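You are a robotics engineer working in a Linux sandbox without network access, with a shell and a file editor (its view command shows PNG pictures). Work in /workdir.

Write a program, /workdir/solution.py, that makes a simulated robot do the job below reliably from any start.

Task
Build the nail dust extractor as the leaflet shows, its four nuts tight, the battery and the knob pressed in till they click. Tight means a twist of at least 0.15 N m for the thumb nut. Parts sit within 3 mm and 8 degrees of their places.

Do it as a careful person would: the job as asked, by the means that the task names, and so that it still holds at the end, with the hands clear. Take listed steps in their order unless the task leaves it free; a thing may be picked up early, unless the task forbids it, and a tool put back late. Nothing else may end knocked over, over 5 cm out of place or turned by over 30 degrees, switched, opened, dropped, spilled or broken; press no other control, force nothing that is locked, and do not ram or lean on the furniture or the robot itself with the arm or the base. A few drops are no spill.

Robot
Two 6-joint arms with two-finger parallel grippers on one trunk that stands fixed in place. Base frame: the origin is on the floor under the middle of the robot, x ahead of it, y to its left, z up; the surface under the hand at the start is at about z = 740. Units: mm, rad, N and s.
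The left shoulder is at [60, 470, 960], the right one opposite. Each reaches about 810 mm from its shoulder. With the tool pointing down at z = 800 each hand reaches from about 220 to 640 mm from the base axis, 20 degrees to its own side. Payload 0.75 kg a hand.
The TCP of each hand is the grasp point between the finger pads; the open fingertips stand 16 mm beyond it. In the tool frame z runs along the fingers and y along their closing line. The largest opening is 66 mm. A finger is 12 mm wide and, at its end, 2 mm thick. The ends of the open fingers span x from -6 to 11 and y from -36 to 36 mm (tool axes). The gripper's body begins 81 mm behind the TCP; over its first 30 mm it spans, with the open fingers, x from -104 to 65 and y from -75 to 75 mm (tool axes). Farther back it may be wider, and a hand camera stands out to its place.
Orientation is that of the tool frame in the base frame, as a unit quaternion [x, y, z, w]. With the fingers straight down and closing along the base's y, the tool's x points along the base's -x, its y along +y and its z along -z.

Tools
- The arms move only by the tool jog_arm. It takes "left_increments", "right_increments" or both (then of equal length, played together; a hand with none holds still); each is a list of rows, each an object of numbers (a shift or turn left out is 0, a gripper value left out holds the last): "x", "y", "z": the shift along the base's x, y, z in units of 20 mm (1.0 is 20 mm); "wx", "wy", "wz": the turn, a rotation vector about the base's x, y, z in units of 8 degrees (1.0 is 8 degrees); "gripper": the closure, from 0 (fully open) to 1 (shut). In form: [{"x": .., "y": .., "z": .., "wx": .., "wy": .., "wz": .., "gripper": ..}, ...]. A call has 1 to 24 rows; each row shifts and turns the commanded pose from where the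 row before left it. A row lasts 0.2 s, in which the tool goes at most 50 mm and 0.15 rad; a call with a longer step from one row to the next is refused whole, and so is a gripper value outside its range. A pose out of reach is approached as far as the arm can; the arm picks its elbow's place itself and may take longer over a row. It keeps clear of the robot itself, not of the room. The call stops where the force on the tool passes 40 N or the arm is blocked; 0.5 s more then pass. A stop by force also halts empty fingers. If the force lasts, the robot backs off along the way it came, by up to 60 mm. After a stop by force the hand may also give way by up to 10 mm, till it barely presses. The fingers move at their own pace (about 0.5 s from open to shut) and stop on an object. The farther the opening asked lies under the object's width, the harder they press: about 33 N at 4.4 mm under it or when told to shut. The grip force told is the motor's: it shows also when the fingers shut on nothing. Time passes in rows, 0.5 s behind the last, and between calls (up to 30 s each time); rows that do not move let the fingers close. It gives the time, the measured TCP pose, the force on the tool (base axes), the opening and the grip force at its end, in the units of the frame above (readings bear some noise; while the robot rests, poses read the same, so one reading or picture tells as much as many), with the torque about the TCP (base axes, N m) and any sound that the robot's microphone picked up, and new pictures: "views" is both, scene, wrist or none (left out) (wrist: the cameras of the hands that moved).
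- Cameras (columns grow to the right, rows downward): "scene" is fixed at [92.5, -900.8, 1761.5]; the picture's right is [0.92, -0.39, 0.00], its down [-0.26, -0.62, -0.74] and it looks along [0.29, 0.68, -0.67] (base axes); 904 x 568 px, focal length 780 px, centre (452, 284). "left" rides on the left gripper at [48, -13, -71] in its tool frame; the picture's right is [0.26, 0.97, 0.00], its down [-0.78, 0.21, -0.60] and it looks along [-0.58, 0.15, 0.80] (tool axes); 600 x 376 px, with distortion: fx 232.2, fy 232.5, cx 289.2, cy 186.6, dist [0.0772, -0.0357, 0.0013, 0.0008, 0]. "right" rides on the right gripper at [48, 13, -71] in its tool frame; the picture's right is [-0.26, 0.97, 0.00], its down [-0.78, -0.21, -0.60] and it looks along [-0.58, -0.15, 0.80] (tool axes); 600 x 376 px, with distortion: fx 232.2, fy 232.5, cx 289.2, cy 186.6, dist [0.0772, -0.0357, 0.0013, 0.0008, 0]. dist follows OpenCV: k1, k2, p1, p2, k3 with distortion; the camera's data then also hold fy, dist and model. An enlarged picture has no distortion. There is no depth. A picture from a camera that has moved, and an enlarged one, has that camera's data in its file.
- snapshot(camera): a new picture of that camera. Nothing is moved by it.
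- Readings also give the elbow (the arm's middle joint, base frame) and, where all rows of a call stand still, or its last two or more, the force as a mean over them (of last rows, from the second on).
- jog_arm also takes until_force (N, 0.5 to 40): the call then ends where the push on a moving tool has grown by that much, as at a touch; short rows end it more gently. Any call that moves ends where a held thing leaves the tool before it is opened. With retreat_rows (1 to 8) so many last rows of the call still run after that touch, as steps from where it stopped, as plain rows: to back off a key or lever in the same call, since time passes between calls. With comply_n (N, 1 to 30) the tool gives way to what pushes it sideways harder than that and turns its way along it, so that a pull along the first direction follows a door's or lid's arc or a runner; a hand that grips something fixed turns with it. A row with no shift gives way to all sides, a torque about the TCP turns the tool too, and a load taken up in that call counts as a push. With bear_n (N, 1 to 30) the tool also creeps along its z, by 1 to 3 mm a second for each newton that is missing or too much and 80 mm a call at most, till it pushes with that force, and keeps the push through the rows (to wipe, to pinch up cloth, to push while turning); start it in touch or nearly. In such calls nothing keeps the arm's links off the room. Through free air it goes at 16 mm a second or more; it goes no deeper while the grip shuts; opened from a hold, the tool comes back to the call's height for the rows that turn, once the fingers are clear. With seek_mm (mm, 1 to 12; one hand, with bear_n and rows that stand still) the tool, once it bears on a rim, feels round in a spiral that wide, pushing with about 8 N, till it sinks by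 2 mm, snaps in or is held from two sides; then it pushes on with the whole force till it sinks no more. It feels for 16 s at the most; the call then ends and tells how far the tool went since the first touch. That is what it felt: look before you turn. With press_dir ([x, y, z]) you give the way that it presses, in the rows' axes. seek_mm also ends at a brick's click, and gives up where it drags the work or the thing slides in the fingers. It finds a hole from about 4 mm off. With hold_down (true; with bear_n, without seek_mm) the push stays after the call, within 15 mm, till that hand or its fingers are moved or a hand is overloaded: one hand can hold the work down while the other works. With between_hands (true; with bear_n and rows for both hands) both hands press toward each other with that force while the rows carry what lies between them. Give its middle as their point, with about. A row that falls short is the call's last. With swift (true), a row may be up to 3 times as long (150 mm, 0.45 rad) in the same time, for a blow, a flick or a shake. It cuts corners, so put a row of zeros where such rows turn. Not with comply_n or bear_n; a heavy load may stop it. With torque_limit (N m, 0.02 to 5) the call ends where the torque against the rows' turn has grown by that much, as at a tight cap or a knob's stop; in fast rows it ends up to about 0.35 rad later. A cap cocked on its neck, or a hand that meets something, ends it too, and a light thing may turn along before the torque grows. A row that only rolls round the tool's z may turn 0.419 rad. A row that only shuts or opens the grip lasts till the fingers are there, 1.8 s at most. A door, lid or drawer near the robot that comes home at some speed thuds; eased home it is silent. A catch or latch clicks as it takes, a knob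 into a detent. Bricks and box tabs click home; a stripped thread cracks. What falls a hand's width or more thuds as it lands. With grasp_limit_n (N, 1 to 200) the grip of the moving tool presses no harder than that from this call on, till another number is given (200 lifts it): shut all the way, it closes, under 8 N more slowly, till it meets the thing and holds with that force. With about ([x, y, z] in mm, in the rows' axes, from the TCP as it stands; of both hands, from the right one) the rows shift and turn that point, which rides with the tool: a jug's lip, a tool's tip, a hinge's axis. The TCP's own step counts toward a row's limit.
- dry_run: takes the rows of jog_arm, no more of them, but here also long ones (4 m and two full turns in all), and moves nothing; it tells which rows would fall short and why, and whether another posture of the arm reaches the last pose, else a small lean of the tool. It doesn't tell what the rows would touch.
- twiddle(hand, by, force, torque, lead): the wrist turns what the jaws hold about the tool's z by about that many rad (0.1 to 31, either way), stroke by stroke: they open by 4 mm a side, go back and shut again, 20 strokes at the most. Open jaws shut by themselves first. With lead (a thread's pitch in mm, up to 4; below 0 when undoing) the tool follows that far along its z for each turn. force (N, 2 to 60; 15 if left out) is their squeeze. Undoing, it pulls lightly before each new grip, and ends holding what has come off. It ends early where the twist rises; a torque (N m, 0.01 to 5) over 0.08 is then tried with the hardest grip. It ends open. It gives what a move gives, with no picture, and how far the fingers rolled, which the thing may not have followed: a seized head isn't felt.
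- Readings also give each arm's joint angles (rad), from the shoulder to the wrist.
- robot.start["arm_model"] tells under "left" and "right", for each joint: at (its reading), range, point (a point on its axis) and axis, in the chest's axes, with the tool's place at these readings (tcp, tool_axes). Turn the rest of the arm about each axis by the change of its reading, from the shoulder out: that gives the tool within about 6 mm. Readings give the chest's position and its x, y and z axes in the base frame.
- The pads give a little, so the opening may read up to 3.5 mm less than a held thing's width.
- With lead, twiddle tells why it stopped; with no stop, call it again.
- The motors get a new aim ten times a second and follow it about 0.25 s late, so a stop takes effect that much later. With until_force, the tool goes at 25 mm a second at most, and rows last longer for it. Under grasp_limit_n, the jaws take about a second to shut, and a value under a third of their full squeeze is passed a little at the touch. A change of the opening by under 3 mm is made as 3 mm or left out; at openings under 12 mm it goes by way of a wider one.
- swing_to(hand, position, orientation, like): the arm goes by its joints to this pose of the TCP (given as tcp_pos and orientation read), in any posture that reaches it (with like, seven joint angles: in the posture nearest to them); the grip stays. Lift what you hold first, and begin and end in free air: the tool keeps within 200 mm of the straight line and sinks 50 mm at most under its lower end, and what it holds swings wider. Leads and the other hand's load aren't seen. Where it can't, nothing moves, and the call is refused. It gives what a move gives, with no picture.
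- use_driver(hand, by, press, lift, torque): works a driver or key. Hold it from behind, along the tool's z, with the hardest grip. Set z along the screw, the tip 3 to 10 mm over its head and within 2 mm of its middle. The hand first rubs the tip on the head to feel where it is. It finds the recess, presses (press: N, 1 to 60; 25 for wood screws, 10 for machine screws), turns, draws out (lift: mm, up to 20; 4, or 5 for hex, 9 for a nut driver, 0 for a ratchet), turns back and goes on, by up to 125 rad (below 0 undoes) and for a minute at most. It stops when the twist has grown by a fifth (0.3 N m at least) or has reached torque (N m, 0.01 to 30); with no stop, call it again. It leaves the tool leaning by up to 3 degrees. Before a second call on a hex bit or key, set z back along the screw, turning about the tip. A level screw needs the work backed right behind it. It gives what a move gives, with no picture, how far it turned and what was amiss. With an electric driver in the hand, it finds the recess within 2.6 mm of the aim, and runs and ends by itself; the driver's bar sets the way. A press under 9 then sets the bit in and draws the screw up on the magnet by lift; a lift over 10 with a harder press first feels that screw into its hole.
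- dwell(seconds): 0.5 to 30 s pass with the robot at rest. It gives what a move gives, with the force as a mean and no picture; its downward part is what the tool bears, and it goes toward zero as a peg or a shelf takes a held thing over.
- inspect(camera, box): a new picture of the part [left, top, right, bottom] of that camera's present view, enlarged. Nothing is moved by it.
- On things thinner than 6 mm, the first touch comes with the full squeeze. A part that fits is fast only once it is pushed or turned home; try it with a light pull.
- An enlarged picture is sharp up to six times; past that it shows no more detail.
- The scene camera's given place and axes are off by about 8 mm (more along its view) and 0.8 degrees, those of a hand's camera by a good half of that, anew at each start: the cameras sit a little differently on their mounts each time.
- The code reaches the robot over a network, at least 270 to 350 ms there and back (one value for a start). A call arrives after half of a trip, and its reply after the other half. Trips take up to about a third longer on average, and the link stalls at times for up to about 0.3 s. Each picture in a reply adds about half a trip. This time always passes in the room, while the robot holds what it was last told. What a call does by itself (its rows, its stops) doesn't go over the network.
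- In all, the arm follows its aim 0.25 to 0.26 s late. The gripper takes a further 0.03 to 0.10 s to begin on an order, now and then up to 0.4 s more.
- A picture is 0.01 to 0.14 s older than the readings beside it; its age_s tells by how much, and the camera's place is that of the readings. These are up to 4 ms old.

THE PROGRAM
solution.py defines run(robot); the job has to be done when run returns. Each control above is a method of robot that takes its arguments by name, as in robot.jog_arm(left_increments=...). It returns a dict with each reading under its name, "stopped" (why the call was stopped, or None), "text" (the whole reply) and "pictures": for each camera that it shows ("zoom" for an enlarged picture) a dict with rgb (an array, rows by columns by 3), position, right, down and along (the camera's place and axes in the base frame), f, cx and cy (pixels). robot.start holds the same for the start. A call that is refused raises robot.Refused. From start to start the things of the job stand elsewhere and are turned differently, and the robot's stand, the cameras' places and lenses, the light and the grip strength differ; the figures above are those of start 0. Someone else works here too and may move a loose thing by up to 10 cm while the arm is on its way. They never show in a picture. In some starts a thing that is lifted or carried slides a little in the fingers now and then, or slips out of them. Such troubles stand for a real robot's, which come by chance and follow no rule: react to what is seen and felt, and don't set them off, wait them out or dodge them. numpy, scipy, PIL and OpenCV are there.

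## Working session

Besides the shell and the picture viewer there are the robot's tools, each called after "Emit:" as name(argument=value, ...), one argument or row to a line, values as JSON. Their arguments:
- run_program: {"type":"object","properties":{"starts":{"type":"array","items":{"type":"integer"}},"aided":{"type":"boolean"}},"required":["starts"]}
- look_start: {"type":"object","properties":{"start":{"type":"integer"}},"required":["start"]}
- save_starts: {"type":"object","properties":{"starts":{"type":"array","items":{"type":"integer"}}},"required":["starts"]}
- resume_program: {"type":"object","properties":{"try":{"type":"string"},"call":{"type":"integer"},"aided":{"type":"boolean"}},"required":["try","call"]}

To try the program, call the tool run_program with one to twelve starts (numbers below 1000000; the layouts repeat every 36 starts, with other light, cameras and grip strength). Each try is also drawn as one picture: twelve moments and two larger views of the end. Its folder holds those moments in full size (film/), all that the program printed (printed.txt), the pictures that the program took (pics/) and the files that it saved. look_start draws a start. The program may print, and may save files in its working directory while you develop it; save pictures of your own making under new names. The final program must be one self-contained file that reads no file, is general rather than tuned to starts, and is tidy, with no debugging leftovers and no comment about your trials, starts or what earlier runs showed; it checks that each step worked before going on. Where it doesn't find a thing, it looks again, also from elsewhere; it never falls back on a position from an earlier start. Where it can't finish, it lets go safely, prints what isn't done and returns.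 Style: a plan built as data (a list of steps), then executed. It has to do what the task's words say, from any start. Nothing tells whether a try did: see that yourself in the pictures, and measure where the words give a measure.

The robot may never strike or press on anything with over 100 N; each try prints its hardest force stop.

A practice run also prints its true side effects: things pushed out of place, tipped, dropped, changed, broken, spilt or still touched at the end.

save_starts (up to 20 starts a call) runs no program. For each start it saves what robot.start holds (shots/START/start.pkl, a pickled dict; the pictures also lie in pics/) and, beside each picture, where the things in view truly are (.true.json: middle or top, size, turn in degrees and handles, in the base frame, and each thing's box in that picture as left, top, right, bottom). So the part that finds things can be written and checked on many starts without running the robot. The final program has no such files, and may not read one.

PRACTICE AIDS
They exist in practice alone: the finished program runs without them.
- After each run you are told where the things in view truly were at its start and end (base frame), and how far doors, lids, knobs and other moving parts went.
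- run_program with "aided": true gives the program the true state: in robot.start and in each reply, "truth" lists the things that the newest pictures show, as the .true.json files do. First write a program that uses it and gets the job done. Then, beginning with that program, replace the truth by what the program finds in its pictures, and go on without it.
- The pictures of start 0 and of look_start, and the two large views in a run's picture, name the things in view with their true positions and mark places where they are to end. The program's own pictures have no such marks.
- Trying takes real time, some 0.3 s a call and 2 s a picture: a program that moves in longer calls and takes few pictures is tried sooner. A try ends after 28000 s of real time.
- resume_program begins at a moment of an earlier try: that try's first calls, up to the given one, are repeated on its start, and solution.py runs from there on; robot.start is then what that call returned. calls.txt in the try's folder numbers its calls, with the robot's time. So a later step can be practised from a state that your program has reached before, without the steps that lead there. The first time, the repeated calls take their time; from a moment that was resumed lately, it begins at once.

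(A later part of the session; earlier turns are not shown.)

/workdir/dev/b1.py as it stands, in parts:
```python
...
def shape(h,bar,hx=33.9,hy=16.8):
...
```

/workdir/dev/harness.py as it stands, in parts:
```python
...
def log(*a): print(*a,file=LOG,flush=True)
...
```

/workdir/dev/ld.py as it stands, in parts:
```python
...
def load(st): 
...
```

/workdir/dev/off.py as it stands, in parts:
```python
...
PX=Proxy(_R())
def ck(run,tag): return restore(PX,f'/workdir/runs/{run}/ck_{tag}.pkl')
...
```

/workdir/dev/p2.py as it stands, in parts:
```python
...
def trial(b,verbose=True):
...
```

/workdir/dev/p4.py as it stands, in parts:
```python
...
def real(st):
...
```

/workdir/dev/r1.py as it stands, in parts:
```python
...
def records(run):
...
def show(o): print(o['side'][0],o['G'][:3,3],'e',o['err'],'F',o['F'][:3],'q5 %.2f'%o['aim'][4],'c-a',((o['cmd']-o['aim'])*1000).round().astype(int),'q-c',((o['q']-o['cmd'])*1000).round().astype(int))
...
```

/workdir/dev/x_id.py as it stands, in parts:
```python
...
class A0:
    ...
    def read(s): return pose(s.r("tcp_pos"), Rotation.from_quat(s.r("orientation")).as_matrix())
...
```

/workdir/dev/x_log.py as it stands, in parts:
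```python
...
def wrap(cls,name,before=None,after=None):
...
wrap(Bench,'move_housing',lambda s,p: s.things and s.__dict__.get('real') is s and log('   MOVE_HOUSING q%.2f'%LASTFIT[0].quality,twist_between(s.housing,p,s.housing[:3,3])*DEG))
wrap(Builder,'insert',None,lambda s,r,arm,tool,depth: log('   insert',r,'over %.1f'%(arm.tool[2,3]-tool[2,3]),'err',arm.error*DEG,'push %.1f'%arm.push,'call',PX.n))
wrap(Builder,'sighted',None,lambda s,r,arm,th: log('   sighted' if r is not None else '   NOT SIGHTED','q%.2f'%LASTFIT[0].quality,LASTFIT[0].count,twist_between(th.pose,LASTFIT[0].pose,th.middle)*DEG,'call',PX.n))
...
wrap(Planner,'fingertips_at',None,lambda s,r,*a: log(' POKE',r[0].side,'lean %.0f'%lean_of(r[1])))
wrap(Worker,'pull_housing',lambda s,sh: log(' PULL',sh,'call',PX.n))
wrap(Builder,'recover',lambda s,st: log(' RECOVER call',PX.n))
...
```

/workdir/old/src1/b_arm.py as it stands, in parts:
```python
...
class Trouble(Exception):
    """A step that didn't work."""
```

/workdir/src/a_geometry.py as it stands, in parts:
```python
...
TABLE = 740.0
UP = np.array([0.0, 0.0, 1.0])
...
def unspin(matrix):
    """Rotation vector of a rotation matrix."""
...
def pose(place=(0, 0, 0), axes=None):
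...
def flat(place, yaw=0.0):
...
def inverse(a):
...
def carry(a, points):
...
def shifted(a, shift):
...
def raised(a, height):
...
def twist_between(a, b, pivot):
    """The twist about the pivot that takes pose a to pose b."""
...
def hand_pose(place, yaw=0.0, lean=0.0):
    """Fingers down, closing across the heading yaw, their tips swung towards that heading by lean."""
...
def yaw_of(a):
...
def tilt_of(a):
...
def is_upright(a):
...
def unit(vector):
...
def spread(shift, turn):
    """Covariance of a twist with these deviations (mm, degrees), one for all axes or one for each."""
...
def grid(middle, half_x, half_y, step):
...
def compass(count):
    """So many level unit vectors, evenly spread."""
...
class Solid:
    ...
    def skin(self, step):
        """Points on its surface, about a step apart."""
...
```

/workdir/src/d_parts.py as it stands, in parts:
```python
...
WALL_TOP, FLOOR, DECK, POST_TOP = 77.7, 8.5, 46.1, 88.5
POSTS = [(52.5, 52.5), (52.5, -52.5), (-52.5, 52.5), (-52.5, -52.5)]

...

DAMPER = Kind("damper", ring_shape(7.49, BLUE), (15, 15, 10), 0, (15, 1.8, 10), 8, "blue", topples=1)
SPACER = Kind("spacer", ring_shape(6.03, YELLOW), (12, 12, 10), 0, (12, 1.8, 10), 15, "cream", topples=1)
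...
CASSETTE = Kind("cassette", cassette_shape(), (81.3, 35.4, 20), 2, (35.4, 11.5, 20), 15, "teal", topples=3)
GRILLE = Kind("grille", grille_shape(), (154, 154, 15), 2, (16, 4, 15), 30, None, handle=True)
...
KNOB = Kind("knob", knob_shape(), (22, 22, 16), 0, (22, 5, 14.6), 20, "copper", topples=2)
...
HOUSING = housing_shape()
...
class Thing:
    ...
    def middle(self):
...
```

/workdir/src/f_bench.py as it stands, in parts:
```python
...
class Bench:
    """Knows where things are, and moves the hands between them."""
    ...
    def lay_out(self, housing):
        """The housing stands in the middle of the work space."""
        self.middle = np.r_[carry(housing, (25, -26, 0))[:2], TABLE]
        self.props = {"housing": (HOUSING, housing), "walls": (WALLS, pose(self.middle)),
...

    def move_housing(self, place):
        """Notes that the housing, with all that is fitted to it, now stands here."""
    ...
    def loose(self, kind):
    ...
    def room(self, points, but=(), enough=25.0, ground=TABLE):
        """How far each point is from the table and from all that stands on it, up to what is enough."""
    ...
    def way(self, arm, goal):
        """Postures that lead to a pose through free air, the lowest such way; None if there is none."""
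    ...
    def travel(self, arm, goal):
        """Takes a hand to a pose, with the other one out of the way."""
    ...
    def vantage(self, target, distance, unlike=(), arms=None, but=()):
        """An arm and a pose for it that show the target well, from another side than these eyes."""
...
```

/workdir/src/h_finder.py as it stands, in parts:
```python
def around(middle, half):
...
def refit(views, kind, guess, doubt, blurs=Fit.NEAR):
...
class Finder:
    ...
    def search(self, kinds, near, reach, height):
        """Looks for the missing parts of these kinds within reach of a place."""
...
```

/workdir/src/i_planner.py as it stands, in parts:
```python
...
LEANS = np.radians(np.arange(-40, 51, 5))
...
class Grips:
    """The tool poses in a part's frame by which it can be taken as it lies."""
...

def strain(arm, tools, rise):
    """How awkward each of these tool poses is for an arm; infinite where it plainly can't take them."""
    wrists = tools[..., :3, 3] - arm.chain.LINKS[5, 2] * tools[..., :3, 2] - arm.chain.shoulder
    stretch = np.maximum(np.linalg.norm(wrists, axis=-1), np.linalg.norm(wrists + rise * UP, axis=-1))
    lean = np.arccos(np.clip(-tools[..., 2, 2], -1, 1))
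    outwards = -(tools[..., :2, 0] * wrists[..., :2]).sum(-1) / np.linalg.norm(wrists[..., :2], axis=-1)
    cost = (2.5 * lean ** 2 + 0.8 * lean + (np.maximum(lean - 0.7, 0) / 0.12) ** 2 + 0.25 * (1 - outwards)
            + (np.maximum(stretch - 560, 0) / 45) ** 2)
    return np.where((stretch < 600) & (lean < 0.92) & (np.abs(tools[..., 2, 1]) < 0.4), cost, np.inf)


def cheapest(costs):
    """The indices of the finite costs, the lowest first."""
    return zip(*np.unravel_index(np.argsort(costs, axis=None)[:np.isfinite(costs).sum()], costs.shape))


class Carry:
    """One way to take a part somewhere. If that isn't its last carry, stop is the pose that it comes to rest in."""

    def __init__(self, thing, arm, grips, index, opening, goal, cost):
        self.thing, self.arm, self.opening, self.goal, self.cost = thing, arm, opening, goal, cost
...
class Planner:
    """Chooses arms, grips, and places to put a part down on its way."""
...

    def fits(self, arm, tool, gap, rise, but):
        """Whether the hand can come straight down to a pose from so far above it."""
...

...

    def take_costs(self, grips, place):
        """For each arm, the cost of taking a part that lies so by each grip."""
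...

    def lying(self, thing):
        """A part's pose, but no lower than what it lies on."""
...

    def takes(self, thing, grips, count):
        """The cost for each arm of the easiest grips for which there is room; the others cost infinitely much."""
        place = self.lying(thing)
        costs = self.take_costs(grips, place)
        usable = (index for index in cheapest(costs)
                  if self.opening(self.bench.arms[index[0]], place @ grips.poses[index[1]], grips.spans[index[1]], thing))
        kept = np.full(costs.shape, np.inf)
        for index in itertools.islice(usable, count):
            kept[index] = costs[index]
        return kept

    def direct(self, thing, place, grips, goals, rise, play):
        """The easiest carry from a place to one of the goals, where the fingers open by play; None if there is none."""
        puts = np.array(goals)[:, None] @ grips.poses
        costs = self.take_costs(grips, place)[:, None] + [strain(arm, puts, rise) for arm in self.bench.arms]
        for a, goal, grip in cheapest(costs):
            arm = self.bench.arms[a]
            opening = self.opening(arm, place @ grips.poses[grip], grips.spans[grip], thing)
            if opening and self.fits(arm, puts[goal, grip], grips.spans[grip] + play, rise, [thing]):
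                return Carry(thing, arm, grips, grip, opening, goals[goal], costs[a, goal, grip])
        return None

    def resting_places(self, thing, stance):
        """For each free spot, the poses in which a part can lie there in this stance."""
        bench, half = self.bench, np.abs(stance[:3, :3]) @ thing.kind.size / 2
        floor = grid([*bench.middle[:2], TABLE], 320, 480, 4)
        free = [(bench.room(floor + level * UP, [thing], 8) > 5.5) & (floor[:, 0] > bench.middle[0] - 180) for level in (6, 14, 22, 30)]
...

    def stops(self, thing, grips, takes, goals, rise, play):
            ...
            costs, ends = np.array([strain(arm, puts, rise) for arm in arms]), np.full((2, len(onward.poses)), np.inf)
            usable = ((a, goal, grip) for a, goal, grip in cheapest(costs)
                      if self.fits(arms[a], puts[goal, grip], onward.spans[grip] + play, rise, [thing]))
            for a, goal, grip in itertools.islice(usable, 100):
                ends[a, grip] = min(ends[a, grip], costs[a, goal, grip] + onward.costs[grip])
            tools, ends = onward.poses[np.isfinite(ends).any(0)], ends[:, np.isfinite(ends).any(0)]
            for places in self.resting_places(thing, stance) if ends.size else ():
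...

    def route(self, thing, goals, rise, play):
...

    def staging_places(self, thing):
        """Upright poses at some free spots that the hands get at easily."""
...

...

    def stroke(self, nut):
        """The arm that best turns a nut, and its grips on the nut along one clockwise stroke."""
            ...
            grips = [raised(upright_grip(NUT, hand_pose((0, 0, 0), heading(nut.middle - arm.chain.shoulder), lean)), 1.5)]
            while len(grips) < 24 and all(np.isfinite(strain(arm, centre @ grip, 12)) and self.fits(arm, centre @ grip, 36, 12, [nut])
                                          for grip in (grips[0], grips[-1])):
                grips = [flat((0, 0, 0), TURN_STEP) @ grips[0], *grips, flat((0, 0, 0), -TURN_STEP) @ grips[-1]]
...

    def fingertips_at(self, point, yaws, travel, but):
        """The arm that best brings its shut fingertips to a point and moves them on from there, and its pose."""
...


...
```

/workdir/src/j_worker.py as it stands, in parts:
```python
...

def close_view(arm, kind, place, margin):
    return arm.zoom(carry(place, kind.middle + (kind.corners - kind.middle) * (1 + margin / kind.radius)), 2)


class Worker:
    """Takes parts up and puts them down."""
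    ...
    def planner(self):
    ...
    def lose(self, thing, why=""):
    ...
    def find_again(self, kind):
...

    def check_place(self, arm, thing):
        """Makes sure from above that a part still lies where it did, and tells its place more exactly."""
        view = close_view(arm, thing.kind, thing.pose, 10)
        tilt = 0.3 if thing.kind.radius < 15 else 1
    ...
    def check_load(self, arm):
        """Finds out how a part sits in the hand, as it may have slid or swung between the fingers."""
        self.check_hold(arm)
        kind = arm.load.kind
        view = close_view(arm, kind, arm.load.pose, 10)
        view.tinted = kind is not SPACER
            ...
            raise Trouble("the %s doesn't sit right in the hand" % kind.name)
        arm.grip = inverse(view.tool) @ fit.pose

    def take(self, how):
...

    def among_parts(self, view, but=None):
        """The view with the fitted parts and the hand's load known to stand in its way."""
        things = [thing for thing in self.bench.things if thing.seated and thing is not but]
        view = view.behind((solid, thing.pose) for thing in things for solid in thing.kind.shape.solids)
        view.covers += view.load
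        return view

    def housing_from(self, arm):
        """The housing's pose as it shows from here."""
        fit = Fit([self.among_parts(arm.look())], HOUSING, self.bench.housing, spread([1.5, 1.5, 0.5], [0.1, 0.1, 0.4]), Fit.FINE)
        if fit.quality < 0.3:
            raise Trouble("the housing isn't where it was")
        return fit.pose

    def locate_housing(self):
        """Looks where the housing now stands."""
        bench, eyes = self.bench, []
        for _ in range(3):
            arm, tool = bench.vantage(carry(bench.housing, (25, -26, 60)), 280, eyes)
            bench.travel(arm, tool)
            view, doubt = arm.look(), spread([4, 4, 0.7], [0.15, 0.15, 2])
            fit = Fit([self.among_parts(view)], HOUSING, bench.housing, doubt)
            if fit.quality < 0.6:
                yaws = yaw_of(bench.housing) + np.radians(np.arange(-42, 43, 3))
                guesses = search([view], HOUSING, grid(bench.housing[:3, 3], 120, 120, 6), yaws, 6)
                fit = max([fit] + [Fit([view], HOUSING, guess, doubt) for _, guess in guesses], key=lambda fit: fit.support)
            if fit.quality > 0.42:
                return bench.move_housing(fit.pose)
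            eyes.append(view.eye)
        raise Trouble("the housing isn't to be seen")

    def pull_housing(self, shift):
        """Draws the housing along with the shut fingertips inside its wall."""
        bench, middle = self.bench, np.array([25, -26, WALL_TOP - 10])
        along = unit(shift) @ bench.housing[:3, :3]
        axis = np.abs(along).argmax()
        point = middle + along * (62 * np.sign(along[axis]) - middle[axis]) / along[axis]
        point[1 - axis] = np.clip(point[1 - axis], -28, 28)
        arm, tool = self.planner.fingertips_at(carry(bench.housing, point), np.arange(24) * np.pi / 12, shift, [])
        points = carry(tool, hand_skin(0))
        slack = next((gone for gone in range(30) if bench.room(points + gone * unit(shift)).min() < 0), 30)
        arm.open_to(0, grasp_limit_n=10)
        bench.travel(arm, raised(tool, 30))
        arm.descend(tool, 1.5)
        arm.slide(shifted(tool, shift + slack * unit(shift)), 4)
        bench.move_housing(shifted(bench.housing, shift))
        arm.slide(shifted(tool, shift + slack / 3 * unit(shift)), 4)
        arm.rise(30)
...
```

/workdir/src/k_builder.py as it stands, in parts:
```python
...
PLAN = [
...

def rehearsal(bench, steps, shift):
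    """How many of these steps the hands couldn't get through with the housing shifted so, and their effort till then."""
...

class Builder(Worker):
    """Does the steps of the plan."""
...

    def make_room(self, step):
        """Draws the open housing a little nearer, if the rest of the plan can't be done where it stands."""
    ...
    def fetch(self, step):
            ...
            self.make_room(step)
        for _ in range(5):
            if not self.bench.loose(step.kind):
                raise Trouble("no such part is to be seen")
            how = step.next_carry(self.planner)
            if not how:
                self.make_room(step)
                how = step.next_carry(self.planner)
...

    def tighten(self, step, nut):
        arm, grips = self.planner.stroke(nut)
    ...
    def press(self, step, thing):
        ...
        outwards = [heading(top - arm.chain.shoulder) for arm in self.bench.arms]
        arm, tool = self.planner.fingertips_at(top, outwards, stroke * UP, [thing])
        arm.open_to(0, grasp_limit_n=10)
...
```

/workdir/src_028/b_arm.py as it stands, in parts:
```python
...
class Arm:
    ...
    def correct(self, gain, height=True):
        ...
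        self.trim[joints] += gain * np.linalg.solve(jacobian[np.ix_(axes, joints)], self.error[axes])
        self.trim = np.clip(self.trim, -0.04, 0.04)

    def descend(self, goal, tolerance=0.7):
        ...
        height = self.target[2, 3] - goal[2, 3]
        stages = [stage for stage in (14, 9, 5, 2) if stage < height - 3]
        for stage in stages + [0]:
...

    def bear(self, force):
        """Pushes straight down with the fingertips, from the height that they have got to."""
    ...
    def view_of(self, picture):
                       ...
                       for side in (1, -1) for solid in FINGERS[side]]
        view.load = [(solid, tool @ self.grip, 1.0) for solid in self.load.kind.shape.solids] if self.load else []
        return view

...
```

```bash
cd /workdir && cat > dev/r3.py <<'EOF'
exec(open('/workdir/dev/r1.py').read().split("if __name__")[0])
out,w=records('029_start5'); w=ck('029_start5','10'); b=w.bench
for k in (412,413,417):
    o=out[k]; a=o['arm']; T=a.chain.forward(o['q']+a.offsets); sk=hand_skin(48.4); r=b.room(carry(T,sk),[t for t in b.things if t.kind is CASSETTE]); i=r.argmin()
    print(k,T[:3,3],r.min(),sk[i],carry(inverse(b.housing)@T,sk[i]))
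rows=[]
for run in ['029_start%d'%s for s in (0,1,5,7,15)]:
    out,w=records(run)
    for a,b in zip(out,out[1:]):
        d=b['G'][:3,3]-a['G'][:3,3]
        if a['side']==b['side'] and np.hypot(*d[:2])<0.1 and -4.1<d[2]<=0 and np.abs(unspin(a['G'][:3,:3].T@b['G'][:3,:3])).max()<1e-3:
            rows.append((np.linalg.norm(b['arm'].chain.wrist(b['G'])),b['aim'][4],np.hypot(*b['err'][:2]),np.hypot(*(b['err']-a['err'])[:2]),abs(b['err'][2]),np.hypot(*b['F'][:2]),b['aim'][2],np.hypot(*b['err'][3:5])))
R=np.array(rows); np.set_printoptions(precision=2)
for lo,hi in((0,450),(450,520),(520,550),(550,565),(565,575),(575,585),(585,592),(592,610)):
    m=(R[:,0]>=lo)&(R[:,0]<hi)&(R[:,1]>0.6)
    if m.any(): print('stretch',lo,m.sum(),'rms',np.sqrt((R[m,2:]**2).mean(0)),'p95',np.percentile(R[m,2:4],95,axis=0))
for lo,hi in((0,.4),(.4,.5),(.5,.6),(.6,.7),(.7,.9),(.9,1.2),(1.2,1.6),(1.6,2.2)):
    m=(R[:,1]>=lo)&(R[:,1]<hi)&(R[:,0]<585)
    if m.any(): print('q5',lo,m.sum(),'rms',np.sqrt((R[m,2:]**2).mean(0)),'p95',np.percentile(R[m,2:4],95,axis=0))
EOF
python dev/r3.py
```

```text
412 [370.  171.6 811.1] 1.8711845761798003 [-8.9 34.7 -4.8] [-83.3  82.6  79.6]
413 [369.6 170.7 799.1] 1.8319917094391371 [-10.5  34.9  -9. ] [-83.8  81.5  72.7]
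417 [371.4 171.2 801.1] 0.11681179940399034 [-10.5  34.9  -9. ] [-82.1  81.9  74.9]
stretch 0 98 rms [0.99 0.78 1.04 2.89 1.85 0.63] p95 [2.13 1.52]
stretch 450 300 rms [0.86 0.87 1.56 3.36 1.45 0.69] p95 [1.59 2.08]
stretch 520 118 rms [1.18 0.88 1.5  5.11 1.16 0.7 ] p95 [2.27 1.75]
stretch 550 117 rms [1.16 0.82 2.01 7.24 0.98 0.76] p95 [2.54 1.78]
stretch 565 151 rms [0.84 0.66 2.19 5.35 0.87 0.72] p95 [1.38 1.2 ]
stretch 575 75 rms [0.96 0.89 2.02 8.06 0.82 0.63] p95 [1.9  2.02]
stretch 585 40 rms [ 0.92  0.93  3.61 11.43  0.67  0.68] p95 [1.64 1.98]
stretch 592 93 rms [ 1.46  0.81  3.79 13.07  0.52  0.69] p95 [2.37 1.89]
q5 0 51 rms [2.01 1.24 2.13 5.28 2.08 0.8 ] p95 [3.24 2.52]
q5 0.4 26 rms [1.29 1.38 0.87 2.64 2.23 0.68] p95 [1.87 2.98]
q5 0.5 38 rms [0.87 0.96 1.23 2.27 2.01 0.82] p95 [1.52 1.78]
q5 0.6 55 rms [1.31 1.15 2.1  7.57 1.63 0.8 ] p95 [2.5  2.18]
q5 0.7 88 rms [1.18 0.87 1.54 6.44 1.56 0.71] p95 [2.59 1.96]
q5 0.9 459 rms [0.9  0.79 1.67 4.08 1.31 0.69] p95 [1.76 1.73]
q5 1.2 257 rms [0.94 0.78 1.85 5.64 1.   0.69] p95 [1.87 1.61]
```

View /workdir/runs/029_start7/film.png

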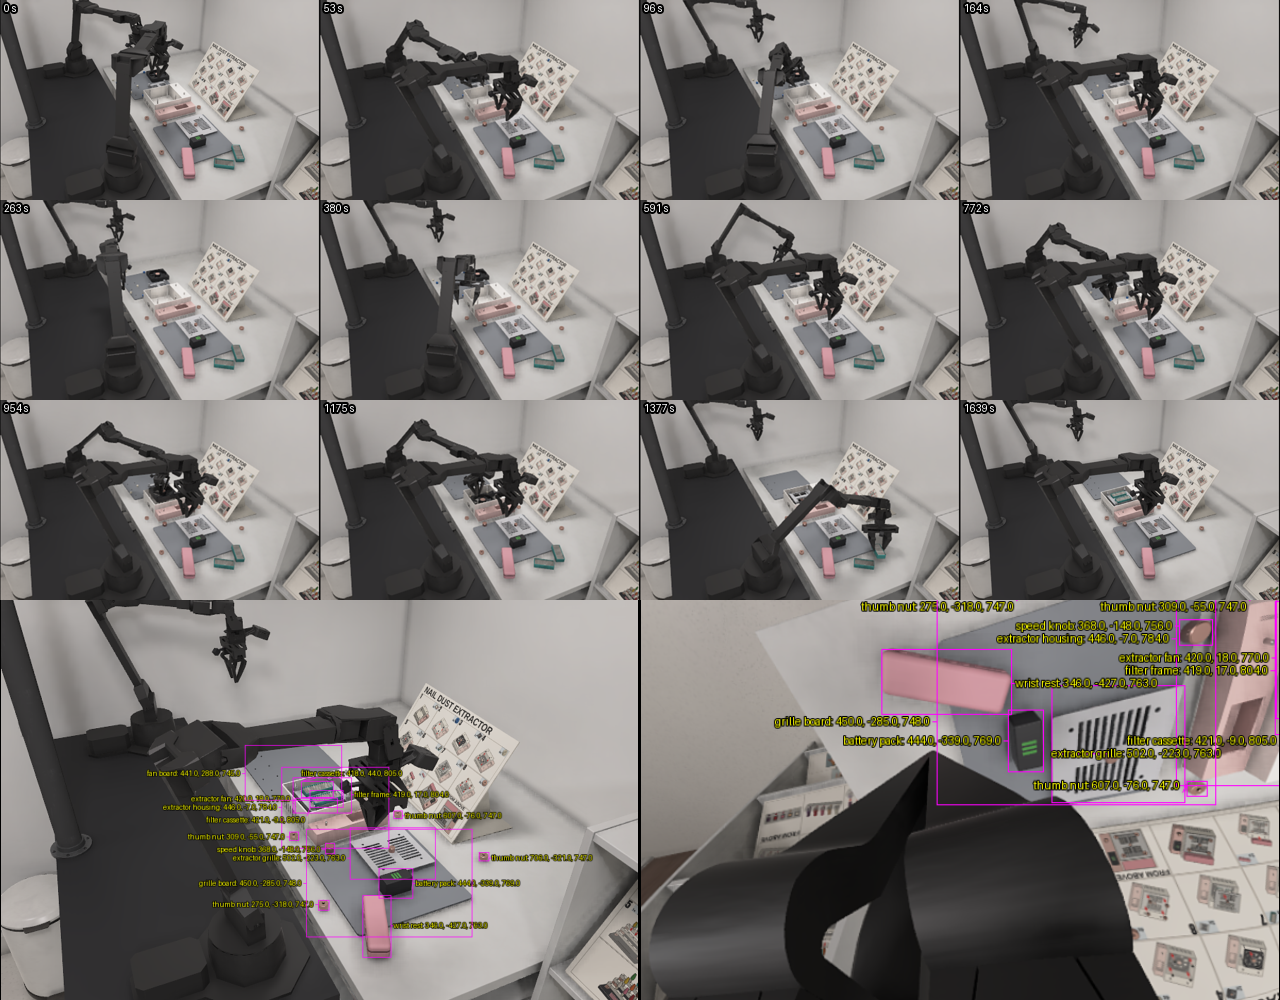

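```bash
cd /workdir && cat > /tmp/a.py <<'EOF'
exec(open('/workdir/dev/r1.py').read().split("if __name__")[0])
for run,tag in(('029_start1','03'),('029_start7','12')):
    out,w=records(run); b=ck(run,tag).bench
    I=[k for k,o in enumerate(out) if o['side']=='right' and np.abs(carry(inverse(b.housing),o['G'][:3,3])-[-30,-30,84]).max()<75 and abs(o['G'][2,2])>.999]
    for k in I[-5:]:
        o=out[k]; print(k,carry(inverse(b.housing),carry(o['G'],FINGERTIP)),end=' '); show(o)
EOF
python /tmp/a.py; grep -v TEXT runs/029_start13/log.txt | head; tail -5 runs/029_start13/calls.txt
```

```text
188 [-62.  -28.   69.7] r [382.9  -0.6 825.3] e [ 0.6 -0.6 -0.4  0.1 -0.5 -0.1] F [ 0.  -1.2  3.4] q5 1.37 c-a [ 2 -9  2  1 -2  1] q-c [ -3  17 -19   6  18  -4]
189 [-62.  -28.   67.7] r [382.9  -0.6 823.3] e [-0.  -1.4 -1.4  0.  -0.3 -0.1] F [3.  4.7 4.2] q5 1.36 c-a [ 2 -9  2 -2 -1  2] q-c [ -2  18 -23   6  17  -4]
190 [-100.9  -61.    67.7] r [343.8 -33.4 823.3] e [-14.6   0.8  -9.4  -1.    1.5   0.9] F [18.2 19.  -0.7] q5 1.18 c-a [  2 -51   2  -2  -1   8] q-c [-22  44 -21 -11  -1  -6]
191 [-92.3 -53.6  67.7] r [352.5 -26.1 823.3] e [-8.1  2.1 -4.7 -0.3  0.7  0.6] F [ -6.  -14.9   4.5] q5 1.21 c-a [ -2  -8 -14  -2   1   2] q-c [-10   3   6  -5   1   0]
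192 [-92.3 -53.6 102.4] r [352.5 -26.1 858. ] e [-4.2  1.1 -2.6  0.1  0.3  0.2] F [-1.7 -3.1 -5.2] q5 1.29 c-a [ -2 -52 -14  -2   1   2] q-c [-4 53  3 -4  7 -2]
583 [-62.  -28.   67.7] r [373.5   0.7 823.5] e [ 0.5  0.7  0.7  0.2 -0.1 -0.2] F [-0.8 -1.3  3.1] q5 1.30 c-a [ 2 -4  2  3 -7  0] q-c [-2  4  0 -2  8 -4]
584 [-102.3  -62.4   67.7] r [332.9 -33.3 823.5] e [-15.2   0.6  -9.5  -1.4   1.8   1.2] F [19.9 20.4 -0.5] q5 1.12 c-a [  2 -46   2   3  -7   6] q-c [-22  32 -10 -17  -9   1]
585 [-93.7 -55.1  67.7] r [341.6 -26.1 823.5] e [-8.5  1.9 -5.1 -0.6  0.8  0.6] F [ -6.3 -14.3   4.8] q5 1.15 c-a [ -2  -3 -14   3  -5   0] q-c [-11  -6  11  -9  -1   0]
586 [-93.7 -55.1 102.8] r [341.6 -26.1 858.7] e [-3.2  1.1  1.1 -0.1  0.1  0.2] F [-1.  -2.2 -6.7] q5 1.24 c-a [ -2 -47 -14   3  -5   0] q-c [-4 49 13 -4  1 -2]
587 [-93.7 -55.1 142.8] r [341.6 -26.1 898.7] e [-2.8  1.7 -0.1 -0.   0.1  0.3] F [-0.8 -1.3 -6.2] q5 1.34 c-a [ -2 -47 -14   3  -5   0] q-c [-4 46 15 -3  3  0]
 TROUBLE there is no free way for the right hand call 71
Traceback (most recent call last):
  File "solution.py", line 2265, in run
    try: main(PX)
         ~~~~^^^^
  File "solution.py", line 2334, in main
    w=Builder(P); w.prepare(); checkpoint(P,w,'00'); TRACE[0]=1
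                  ~~~~~~~~~^^
  File "solution.py", line 2022, in prepare
    self.finder.survey()
67 125.9 s snapshot
68 128.2 s jog_arm
69 128.6 s snapshot
70 131.5 s jog_arm
71 131.9 s snapshot
```

```bash
cd /workdir && cat > /tmp/a.py <<'EOF'
exec(open('/workdir/dev/r1.py').read().split("if __name__")[0])
np.set_printoptions(precision=2)
rec=pickle.load(open('/workdir/runs/029_start13/rec.pkl','rb'))
class R: start=pickle.load(open(f'/workdir/shots/13/start.pkl','rb'))
b=Bench(R); b.lay_out(flat([460,200,740],0)@pose((-25,26,0)))
a=b.arms[1]; r=[x for x in rec if x[0]=='right'][-1]; a.aim=r[5]; print(a.aim,a.target, a.chain.wrist(a.target))
goal=hand_pose(a.chain.shoulder * [0, 0.9, 0] + [320, 0, 1020]); print(a.posture(goal))
print(b.way(a,goal) is None, b.room(carry(a.target,a.skin())).min(), b.room(carry(goal,a.skin())).min())
for level,reach in ((860, 590), (900, 590), (950, 590), (900, 480), (980, 450)):
    print([a.chain.solve(a.lifted(t,level,reach)) for t in (a.target,goal)])
for s in np.linspace(0,1,12):
    T=a.chain.forward(a.aim+(a.posture(goal)-a.aim)*s); rr=b.room(carry(T,a.skin())); print(T[:3,3],rr.min(),carry(T,a.skin())[rr.argmin()]-b.middle)
EOF
python /tmp/a.py
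```

```text
[0.31 0.78 0.62 0.   1.78 0.84] [[  -0.86    0.51   -0.03  577.16]
 [   0.51    0.86   -0.01 -305.46]
 [   0.02   -0.02   -1.    985.33]
 [   0.      0.      0.      1.  ]] [522.5  165.76 224.95]
[ 0.18 -0.3   2.02  0.    1.42  0.18]
True 25.0 25.0
[array([0.31, 0.76, 0.65, 0.  , 1.76, 0.84]), array([ 0.18, -0.3 ,  2.02,  0.  ,  1.42,  0.18])]
[array([0.31, 0.76, 0.65, 0.  , 1.76, 0.84]), array([ 0.18, -0.3 ,  2.02,  0.  ,  1.42,  0.18])]
[array([0.31, 0.76, 0.65, 0.  , 1.76, 0.84]), array([ 0.18, -0.3 ,  2.02,  0.  ,  1.42,  0.18])]
[array([0.31, 0.24, 1.51, 0.  , 1.42, 0.84]), array([ 0.18, -0.3 ,  2.02,  0.  ,  1.42,  0.18])]
[array([0.31, 0.13, 1.66, 0.  , 1.38, 0.84]), array([ 0.18, -0.3 ,  2.02,  0.  ,  1.42,  0.18])]
[ 577.16 -305.46  985.33] 25.0 [ 134.36 -477.64  228.7 ]
[ 563.61 -316.25 1000.51] 17.9219974395985 [  96.73 -597.08  342.09]
[ 547.46 -327.41 1013.76] 12.346658886844239 [  87.65 -602.78  384.09]
[ 528.89 -338.79 1024.88] 9.70083119208391 [ 171.24 -605.3   395.08]
[ 508.07 -350.27 1033.68] 3.0828363381344843 [ 153.28 -611.92  404.03]
[ 485.24 -361.71 1040.01] -3.340511658317382 [ 133.05 -618.34  410.53]
[ 460.62 -372.98 1043.72] -9.455552615340252 [ 110.79 -624.46  414.44]
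[ 434.46 -383.97 1044.7 ] 9.15127100711743 [  90.85 -609.22  415.57]
[ 407.04 -394.56 1042.87] 25.0 [ -47.3  -562.07  286.8 ]
[ 378.63 -404.67 1038.16] 25.0 [ -77.25 -571.93  282.12]
[ 349.52 -414.2  1030.53] 25.0 [-107.92 -581.29  274.52]
[ 320.   -423.09 1020.  ] 25.0 [-139.   -590.09  264.  ]
```

```bash
cd /workdir && cp -r src src_029 && python - <<'EOF'
import re
def sub(path, old, new, count=1):
    s=open(path).read()
    assert s.count(old)>=1, (path, old)
    open(path,'w').write(s.replace(old,new,count))

# ---- arm
p='src/b_arm.py'
sub(p,'''        self.trim = np.clip(self.trim, -0.04, 0.04)
''','''        most = np.array([0, 0.04, 0, 0.07, 0.04, 0.07])
        self.trim = np.clip(self.trim, -most, most)
''')
sub(p,'''        stages = [stage for stage in (14, 9, 5, 2) if stage < height - 3]''','''        stages = [stage for stage in (28, 14, 9, 5, 2) if stage < height - 3]''')
sub(p,'''        for _ in range(3):
            error = self.error
            if np.hypot(*error[:2]) > tolerance or abs(error[5]) > tolerance / 75:
                self.correct(0.6, False)
                self.play([self.aim], 0)
''','''        for _ in range(5):
            error = self.error
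            if np.hypot(*error[:2]) > tolerance or abs(error[5]) > tolerance / 75:
                self.correct(0.6, False)
                self.play([self.aim], 0)
''')
sub(p,'''    def bear(self, force):''','''    def drag(self, shift):
        """Moves the hand by a shift against a load, which makes the soft arm lag."""
        goal = self.tool[:3, 3] + shift
        while (goal - self.tool[:3, 3]) @ unit(shift) > 2:
            if np.linalg.norm(self.error[:3]) > 40:
                raise Trouble("the %s hand's load doesn't slide" % self.side)
            rest = goal - self.tool[:3, 3]
            self.slide(shifted(self.target, np.r_[min(12, np.linalg.norm(rest)) * unit(rest[:2]), 0.5 * rest[2]]), 4)
        self.slide(pose(self.tool[:3, 3], self.target[:3, :3]), 4)

    def bear(self, force):''')

# ---- parts
sub('src/d_parts.py','(15, 1.8, 10), 8, "blue"','(15, 1.8, 10), 14, "blue"')

# ---- bench
p='src/f_bench.py'
sub(p,'(900, 480), (980, 450))','(900, 480), (980, 450), (1000, 370))')

# ---- planner
p='src/i_planner.py'
s=open(p).read()
a=s.index('def strain('); b=s.index('def cheapest(')
s=s[:a]+'''def strain(arm, tools, rise):
    """How awkward each of these tool poses is for an arm; infinite where it plainly can't take them.

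    The arm is least exact when it is stretched out, and when the hand is in line with the forearm.
    """
    fingers = tools[..., :3, 2]
    wrists = tools[..., :3, 3] - arm.chain.LINKS[5, 2] * fingers - arm.chain.shoulder
    stretch, out = np.linalg.norm(wrists, axis=-1), np.linalg.norm(wrists[..., :2], axis=-1)
    outwards = (tools[..., :2, :3] * (wrists[..., :2] / out[..., None])[..., None]).sum(-2)
    slope = np.arctan2(wrists[..., 2], out) - np.arccos(np.minimum(stretch / 606, 1))
    bend = np.arccos(np.clip(outwards[..., 2] * np.cos(slope) + fingers[..., 2] * np.sin(slope), -1, 1))
    lean = np.arccos(np.clip(-fingers[..., 2], -1, 1))
    cost = 2.5 * lean ** 2 + 0.8 * lean + 0.25 * (1 + outwards[..., 0])
    for excess in (lean - 0.7) / 0.12, (stretch - 560) / 45, (stretch - 585) / 10, (0.62 - bend) / 0.18:
        cost += np.maximum(excess, 0) ** 2
    stretch = np.maximum(stretch, np.linalg.norm(wrists + rise * UP, axis=-1))
    return np.where((stretch < 600) & (lean < 0.92) & (bend > 0.2) & (np.abs(tools[..., 2, 1]) < 0.4), cost, np.inf)


'''+s[b:]
a=s.index('    def fits('); b=s.index('    def take_costs(')
s=s[:a]+'''    def crowding(self, arm, tool, gap, rise, but):
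        """The cost of how little room the hand has as it comes down to a pose from so far above; infinite if too little."""
        key = (arm.side, gap, rise, (tool.round(2) + 0.0).tobytes())
        if key not in self.known:
            reached = all(arm.posture(raised(tool, height)) is not None for height in (0, rise, -12))
            self.known[key] = self.tightness(tool, gap, but) if reached else np.inf
        return self.known[key]

    def tightness(self, tool, gap, but):
        skin, least = hand_skin(gap), 7
        points, need = carry(tool, skin), np.clip(0.07 * (16 - skin[:, 2]) - 3, -3, 8)
        if (points[:, 2] - TABLE < need + 8 * (skin[:, 2] < -20)).any():
            return np.inf
        for height in (0, 8, 20, 40):
            room = self.bench.room(points + height * UP, but, 12, -100)
            if (room < np.maximum(need + 2, 1.0)).any():
                return np.inf
            least = min(least, room.min()) if height else least
        return (7 - least) / 4

    def opening(self, arm, tool, span, thing):
        """The cost of how little room the fingers have to come down on a part, and how far to open them."""
        wide, narrow = min(span + 13, 66), min(span + 7, 66)
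        cost = self.crowding(arm, tool, wide, 40, [thing])
        return (cost, wide) if cost < 0.3 else min((cost, wide), (0.3 + self.crowding(arm, tool, narrow, 40, [thing]), narrow))

'''+s[b:]
a=s.index('    def takes('); b=s.index('    def resting_places(')
s=s[:a]+'''    def takes(self, thing, grips, count):
        """The cost for each arm of so many of the easiest grips; the others cost infinitely much."""
        place = self.lying(thing)
        costs = self.take_costs(grips, place)
        kept = np.full(costs.shape, np.inf)
        for a, grip in cheapest(costs):
            kept[a, grip] = costs[a, grip] + self.opening(self.bench.arms[a], place @ grips.poses[grip], grips.spans[grip], thing)[0]
            if np.isfinite(kept).sum() == count:
                break
        return kept

    def direct(self, thing, place, grips, goals, rise, play):
        """The easiest carry from a place to one of the goals, where the fingers open by play; None if there is none."""
        puts, best = np.array(goals)[:, None] @ grips.poses, None
        costs = self.take_costs(grips, place)[:, None] + [strain(arm, puts, rise) for arm in self.bench.arms]
        for a, goal, grip in cheapest(costs):
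            arm, cost, limit = self.bench.arms[a], costs[a, goal, grip], best.cost - 0.2 if best else np.inf
            if cost > limit:
                break
            crowding, opening = self.opening(arm, place @ grips.poses[grip], grips.spans[grip], thing)
            if cost + crowding < limit:
                cost += crowding + self.crowding(arm, puts[goal, grip], grips.spans[grip] + play, rise, [thing])
                best = Carry(thing, arm, grips, grip, opening, goals[goal], cost) if cost < limit else best
        return best

'''+s[b:]
s=s.replace('''            usable = ((a, goal, grip) for a, goal, grip in cheapest(costs)
                      if self.fits(arms[a], puts[goal, grip], onward.spans[grip] + play, rise, [thing]))
            for a, goal, grip in itertools.islice(usable, 100):
                ends[a, grip] = min(ends[a, grip], costs[a, goal, grip] + onward.costs[grip])
''','''            totals = ((a, grip, costs[a, goal, grip] + onward.costs[grip]
                       + self.crowding(arms[a], puts[goal, grip], onward.spans[grip] + play, rise, [thing]))
                      for a, goal, grip in cheapest(costs))
            for a, grip, total in itertools.islice((row for row in totals if row[2] < np.inf), 100):
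                ends[a, grip] = min(ends[a, grip], total)
''')
s=s.replace('''all(np.isfinite(strain(arm, centre @ grip, 12)) and self.fits(arm, centre @ grip, 36, 12, [nut])
                                          for grip in (grips[0], grips[-1])):''','''all(strain(arm, centre @ grip, 12) + self.crowding(arm, centre @ grip, 36, 12, [nut]) < 5
                                          for grip in (grips[0], grips[-1])):''')
a=s.index('    def staging_places('); b=s.index('    def stroke(')
s=s[:a]+'''    def aside(self, thing, spot=(0, 0, 0), distance=0):
        """The first carry to some place that the hands get at easily, at a distance from a spot; None if there is none."""
        def effort(places):
            return min(self.take_costs(Grips(thing.kind, place), place).min() for place in places[::6]) + abs(
                places[0, 1, 3] - self.bench.middle[1]) / 500
        spots = [places for places in self.resting_places(thing, np.eye(4))
                 if np.linalg.norm(places[0, :2, 3] - spot[:2]) > distance + thing.kind.radius]
        goals = [place for places in sorted(spots, key=effort)[:24:4] for place in places[::2]]
        how = self.route(thing, goals, 40, 6) if goals else None
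        if how and how.stop is None:
            how.stop = how.goal
        return how

    def next_carry(self, things, goals, rise, play):
        """What to do first to get one of these like parts to one of the goals; None if there is nothing."""
        def cost_of(thing):
            how = self.direct(thing, self.lying(thing), Grips(thing.kind, thing.pose), goals, rise, play)
            return how.cost if how else np.inf
        for thing in sorted(things, key=cost_of):
            how = self.route(thing, goals, rise, play)
            if not how and not (is_upright(thing.pose) and self.takes(thing, Grips(thing.kind, thing.pose), 5).min() < 0.8):
                how = self.aside(thing)
            if how:
                return how
        return None

'''+s[b:]
a=s.index('    def fingertips_at(')
s=s[:a]+'''    def fingertips_at(self, point, yaws, gap, travel, but):
        """The arm that best brings its fingertips to a point and moves them on from there, and its pose."""
        tools = np.array([hand_pose((0, 0, 0), yaw, lean) for yaw, lean in itertools.product(yaws, LEANS)])
        tools = np.array([shifted(tool, point - carry(tool, FINGERTIP + [4 * np.sign(round(-tool[2, 0], 1)), 0, 0])) for tool in tools])
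        costs = np.array([strain(arm, tools, 30) + strain(arm, pose(travel) @ tools, 30) for arm in self.bench.arms])
        for a, i in cheapest(costs):
            arm = self.bench.arms[a]
            if max(self.crowding(arm, shifted(tools[i], way), gap, 30, but) for way in (0 * UP, travel * UP)) < np.inf:
                return arm, tools[i]
        raise Trouble("no fingertips get to %.0f, %.0f" % tuple(point[:2]))

    def wall_grip(self, shift):
        """The arm and the pose that best draw the housing along by a thin wall, in line with its middle."""
        housing = self.bench.housing
        along = unit(shift) @ housing[:3, :3]
        axis = np.abs(along).argmax()
        point = HOUSING_MIDDLE + along * ((80 * np.sign(along[1]) if axis else -80) - HOUSING_MIDDLE[axis]) / along[axis]
        point[1 - axis], point[2] = np.clip(point[1 - axis], -40, 40), WALL_TOP - 10
        yaws = yaw_of(housing) + np.pi / 2 * np.array([1 - axis, 3 - axis])
        return self.fingertips_at(carry(housing, point), yaws, 20, shift, [])


def hindrance(bench, thing, housing):
    """How hard a part would be to take with the housing standing so, and with no other part around."""
    bench = copy.copy(bench)
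    bench.things, bench.props = [thing], {**bench.props, "housing": (HOUSING, housing)}
    return min(9, Planner(bench).takes(thing, Grips(thing.kind, thing.pose, skew=True), 12).min())


def housing_shift(bench):
    """The move towards the robot that best frees the parts behind the housing, and the parts that are in its way."""
    def gap(thing, housing):
        return np.abs(carry(inverse(housing), carry(thing.pose, thing.kind.skin)) - HOUSING_MIDDLE)[:, :2].max(1).min() - 108

    near = [thing for thing in bench.things if not thing.seated and gap(thing, bench.housing) < 140]
    hard = [thing for thing in near if thing.middle[0] > bench.middle[0] and hindrance(bench, thing, bench.housing) > 3]
    options = [(sum(hindrance(bench, thing, bench.housing) for thing in hard), np.zeros(3), [])]
    foot = grid(HOUSING_MIDDLE + 3 * UP, 108, 108, 6)
    for length, direction in itertools.product(range(25, 101, 15), compass(30)[13:18]):
        housing = shifted(bench.housing, length * direction)
        others = [thing for thing in near if gap(thing, housing) < min(35, gap(thing, bench.housing) - 3)]
        cost = 1 + length / 60 + 0.6 * len(others)
        if (cost + len(hard) < min(option[0] for option in options) and carry(housing, HOUSING_MIDDLE)[0] > bench.middle[0] - 102
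                and bench.room(carry(housing, foot), ["housing", *bench.things], 8, 0).min() > 5):
            options.append((cost + sum(hindrance(bench, thing, housing) for thing in hard), length * direction, others))
    return min(options, key=lambda option: option[0])[1:]
'''
open(p,'w').write(s)
sub('src/d_parts.py','''POSTS = [''','''HOUSING_MIDDLE = np.array([25.0, -26.0, 0.0])
POSTS = [''')
sub('src/f_bench.py','carry(housing, (25, -26, 0))','carry(housing, HOUSING_MIDDLE)')

# ---- worker
p='src/j_worker.py'
s=open(p).read()
a=s.index('def close_view('); b=s.index('class Worker')
s=s[:a]+s[b:]
s=s.replace('''    def check_place(self, arm, thing):''','''    def among_parts(self, view, but=None):
        """The view with the fitted parts and the hand's load known to stand in its way, but for one part."""
        things = [thing for thing in self.bench.things if thing.seated and thing is not but]
        view = view.behind((solid, thing.pose) for thing in things for solid in thing.kind.shape.solids)
        return view.behind((solid, view.tool @ view.grip) for solid in view.load.kind.shape.solids) if view.load not in (None, but) else view

    def close_view(self, arm, thing, margin):
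        kind = thing.kind
        view = arm.zoom(carry(thing.pose, kind.middle + (kind.corners - kind.middle) * (1 + margin / kind.radius)), 2)
        return self.among_parts(view, thing).behind((solid, self.bench.housing) for solid in HOUSING.solids)

    def check_place(self, arm, thing):''')
s=s.replace("view = close_view(arm, thing.kind, thing.pose, 10)","view = self.close_view(arm, thing, 10)")
s=s.replace("view = close_view(arm, kind, arm.load.pose, 10)","view = self.close_view(arm, arm.load, 10)")
s=s.replace('''        arm.grip = inverse(view.tool) @ fit.pose
''','''        arm.grip, arm.load.pose = inverse(view.tool) @ fit.pose, fit.pose
        return fit.quality
''')
s=s.replace('''as it may have slid or swung between the fingers."""''','''as it may have slid or swung between the fingers; tells how clearly."""''')
a=s.rindex('    def among_parts(')
s=s[:a]+'''    def housing_from(self, arm):
        """The housing's pose as it shows from here, unless the hand's load hides too much of it."""
        fit = Fit([self.among_parts(arm.look())], HOUSING, self.bench.housing, spread([1.5, 1.5, 0.5], [0.1, 0.1, 0.4]), Fit.FINE)
        if fit.count < 80:
            return self.bench.housing
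        if fit.quality < 0.35:
            raise Trouble("the housing isn't where it was")
        return fit.pose

    def locate_housing(self):
        """Looks where the housing now stands."""
        bench, eyes = self.bench, []
        for _ in range(3):
            arm, tool = bench.vantage(carry(bench.housing, HOUSING_MIDDLE + 95 * UP), 250, eyes)
            bench.travel(arm, tool)
            view, doubt = arm.look(), spread([4, 4, 0.7], [0.15, 0.15, 2])
            fit = Fit([self.among_parts(view)], HOUSING, bench.housing, doubt)
            if fit.quality < 0.6:
                yaws = yaw_of(bench.housing) + np.radians(np.arange(-42, 43, 3))
                guesses = search([view], HOUSING, grid(bench.housing[:3, 3], 120, 120, 6), yaws, 6)
                fit = max([fit] + [Fit([view], HOUSING, guess, doubt) for _, guess in guesses], key=lambda fit: fit.support)
            if fit.quality > 0.42:
                if np.abs(carry(fit.pose, HOUSING_CORNERS) - carry(bench.housing, HOUSING_CORNERS))[:, :2].max() > 0.8:
                    bench.move_housing(fit.pose)
                return
            eyes.append(view.eye)
        raise Trouble("the housing isn't to be seen")

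    def set_aside(self, thing, spot, distance):
        how = self.planner.aside(thing, spot, distance)
        if not how:
            raise Trouble("the %s can't be got out of the way" % thing.kind.name)
        self.take(how)
        self.relay(how)

    def shift_housing(self):
        """Draws the open housing nearer, if it keeps the hands from parts that lie behind it."""
        bench = self.bench
        shift, others = housing_shift(bench)
        if not shift.any():
            return
        for thing in others:
            self.set_aside(thing, carry(bench.housing, HOUSING_MIDDLE) + shift, 190)
        arm, tool = self.planner.wall_grip(shift)
        arm.open_to(20)
        bench.travel(arm, raised(tool, 30))
        arm.descend(tool, 1.5)
        arm.open_to(0, grasp_limit_n=30)
        if not 1 < arm.gap < 7:
            raise Trouble("the housing's wall isn't between the fingers")
        arm.drag(shift)
        bench.move_housing(shifted(bench.housing, shift))
        arm.open_to(20)
        arm.rise(30)
        self.locate_housing()
'''
open(p,'w').write(s)
sub('src/b_arm.py','''        view.load = [(solid, tool @ self.grip, 1.0) for solid in self.load.kind.shape.solids] if self.load else []
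''','''        view.load, view.grip = self.load, self.grip
''')

# ---- builder
p='src/k_builder.py'
s=open(p).read()
a=s.index('def rehearsal('); b=s.index('class Builder')
s=s[:a]+s[b:]
a=s.index('    def make_room('); b=s.index('    def tighten(')
s=s[:a]+'''    def make_room(self, thing):
        """Moves what keeps the hands from a part: its nearest neighbour, or else the housing while that is open."""
        bench = self.bench
        others = [other for other in bench.things if not other.seated and other is not thing]
        nearest = min(others, key=lambda other: np.linalg.norm(other.middle - thing.middle) - other.kind.radius, default=None)
        if hindrance(bench, thing, bench.housing) < 9:
            if nearest and np.linalg.norm(nearest.middle - thing.middle) < nearest.kind.radius + 130:
                self.set_aside(nearest, thing.middle, 150)
        elif bench.loose(GRILLE):
            self.shift_housing()

    def fetch(self, step):
        """Gets a part into a hand that can take it to its seat."""
        self.find_again(step.kind)
        if step is PLAN[0] or step.kind is GRILLE:
            self.shift_housing()
        for _ in range(5):
            if not self.bench.loose(step.kind):
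                raise Trouble("no such part is to be seen")
            how = step.next_carry(self.planner)
            if not how:
                self.make_room(self.bench.loose(step.kind)[0])
                how = step.next_carry(self.planner)
            if not how:
                raise self.lose(self.bench.loose(step.kind)[0], "can't be got to its place")
            self.take(how)
            if how.stop is None:
                return how
            self.relay(how)
        raise Trouble("it doesn't get within reach")

    def fit(self, step):
        if step.kind.radius > 60:
            self.locate_housing()
        how = self.fetch(step)
        arm, thing, goal = how.arm, how.thing, inverse(self.bench.housing) @ how.goal
        self.check_load(arm)
        for miss in [np.zeros(3), np.zeros(3), *compass(4)]:
            self.bench.travel(arm, raised(self.bench.housing @ goal @ inverse(arm.grip), step.rise))
            clearness = self.check_load(arm)
            place = self.housing_from(arm) @ goal
            if self.insert(arm, shifted(place, miss), step.mouth - step.low, clearness):
                break
            arm.rise(step.rise)
        else:
            raise Trouble("it doesn't go in")
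        self.let_go(arm, step.rise, step.play)
        thing.pose = raised(place, step.rests - step.low)
        if self.sighted(arm, thing) is None:
            raise self.lose(thing, "doesn't show in its seat")
        thing.pose, thing.seated, self.shunned = self.bench.housing @ raised(goal, step.rests - step.low), True, []
        return thing

    def insert(self, arm, place, depth, clearness):
        """Lowers a part into its guides, which begin so far above the place; tells whether it got there."""
        tool = place @ inverse(arm.grip)
        level, leeway = tool[2, 3], np.clip(depth / 2, 2.5, 4.5)
        arm.descend(raised(tool, depth + 2.5), 0.6)
        if np.hypot(*arm.error[:2]) > 1.3:
            return False
        if arm.sink(level + max(0, depth - 6), 2.5, 6):
            arm.sink(level - 2, 4, 6)
        if arm.tool[2, 3] > level + leeway or self.check_load(arm) < 0.72 * clearness:
            return False
        return arm.load.pose[2, 3] < place[2, 3] + leeway + 1 and tilt_of(arm.load.pose) < 0.15

    def sighted(self, arm, thing):
        """A part's pose as it shows from here; None if it doesn't show where it should be."""
        view = self.close_view(arm, thing, 8)
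        view.tinted = thing.kind not in (SPACER, KNOB)
        fit = refit([view], thing.kind, thing.pose, spread([1, 1, 2], 1), Fit.WIDE)
        miss = twist_between(thing.pose, fit.pose, thing.middle)
        good = fit.quality > 0.5 and np.hypot(*miss[:2]) < 3 and abs(miss[2]) < 3 and np.linalg.norm(miss[3:5]) < 0.12
        return fit.pose if good else None

'''+s[b:]
s=s.replace("self.planner.fingertips_at(top, outwards, stroke * UP, [thing])","self.planner.fingertips_at(top, outwards, 0, stroke * UP, [thing])")
open(p,'w').write(s)
EOF
python - <<'EOF'
s=open('/workdir/dev/x_log.py').read()
s=s.replace("wrap(Builder,'insert',None,lambda s,r,arm,tool,depth: log('   insert',r,'over %.1f'%(arm.tool[2,3]-tool[2,3]),","wrap(Worker,'check_load',None,lambda s,r,arm: log('   load q%.2f'%r,'tilt %.1f'%np.degrees(tilt_of(arm.load.pose))))\nwrap(Builder,'insert',None,lambda s,r,arm,place,depth,c: log('   insert',r,'over %.1f'%((arm.tool@arm.grip)[2,3]-place[2,3]),")
s=s.replace("wrap(Worker,'pull_housing',lambda s,sh: log(' PULL',sh,'call',PX.n))","wrap(Arm,'drag',lambda s,sh: log(' PULL',sh,'gap',s.gap,'call',PX.n))")
open('/workdir/dev/x_log.py','w').write(s)
EOF
cat > dev/p9.py <<'EOF'
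exec(open('/workdir/dev/p4.py').read().rsplit("if __name__",1)[0])
for st in map(int,sys.argv[1:]):
    b=real(st); t0=time.time(); sh,others=housing_shift(b); txt='shift %s %s %.0fs'%(sh.round(),[o.kind.name for o in others],time.time()-t0)
    if sh.any():
        for o in others:
            how=Planner(b).aside(o,carry(b.housing,HOUSING_MIDDLE)+sh,190); o.pose=how.stop
        arm,T=Planner(b).wall_grip(sh); txt+=' wall %s %d'%(arm.side,lean(T)); b.move_housing(shifted(b.housing,sh))
    t0=time.time(); out=trial(b,False)
    print(st,b.middle[:2].round(),txt,' '.join(out),'%.0fs'%(time.time()-t0),flush=True)
EOF
(python dev/p9.py 25 1 3 7 10 0 5 > out/p9a.txt 2>&1 &); timeout 570 python dev/p9.py 16 27 26 28 22 19 15; cat out/p9a.txt
```

```text
16 [502.  42.] shift [-70.   0.   0.] ['damper', 'damper', 'spacer'] 1s wall left 0 cR26/35 wR40/40 7s
27 [478.  -4.] shift [-25.   0.   0.] ['nut', 'nut'] 0s wall right 0 sFAIL[159.  92.] 4s
26 [523.  12.] shift [0. 0. 0.] [] 0s cR12/12*>L20/20 wFAIL[-124. -351.] 21s
28 [507. 151.] shift [0. 0. 0.] [] 0s cR12/12*>L5/5 cR0/0>L5/5 gL50/50>L0/0 bR0/0>L20/20 wR0/0>L15/15 8s
22 [466.  98.] shift [0. 0. 0.] [] 0s cR33/33*>L15/15 cR15/15>L15/15 gR35/35 wR0/0>L10/10 15s
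19 [512.  49.] shift [0. 0. 0.] [] 0s cR0/0>L20/20 cR0/0>L20/20 wR6/0>L35/35 17s
15 [464. 206.] shift [0. 0. 0.] [] 0s cR10/10>L0/0 cR0/0>L0/0 bR1/0>L0/0 8s
25 [491.   0.] shift [-100.    0.    0.] ['nut', 'spacer'] 0s wall right 0 dL45/45>L0/0 cR14/14*>R0/0 4s
Traceback (most recent call last):
  File "/workdir/dev/p9.py", line 6, in <module>
    how=Planner(b).aside(o,carry(b.housing,HOUSING_MIDDLE)+sh,190); o.pose=how.stop
                                                                           ^^^^^^^^
AttributeError: 'NoneType' object has no attribute 'stop'
```

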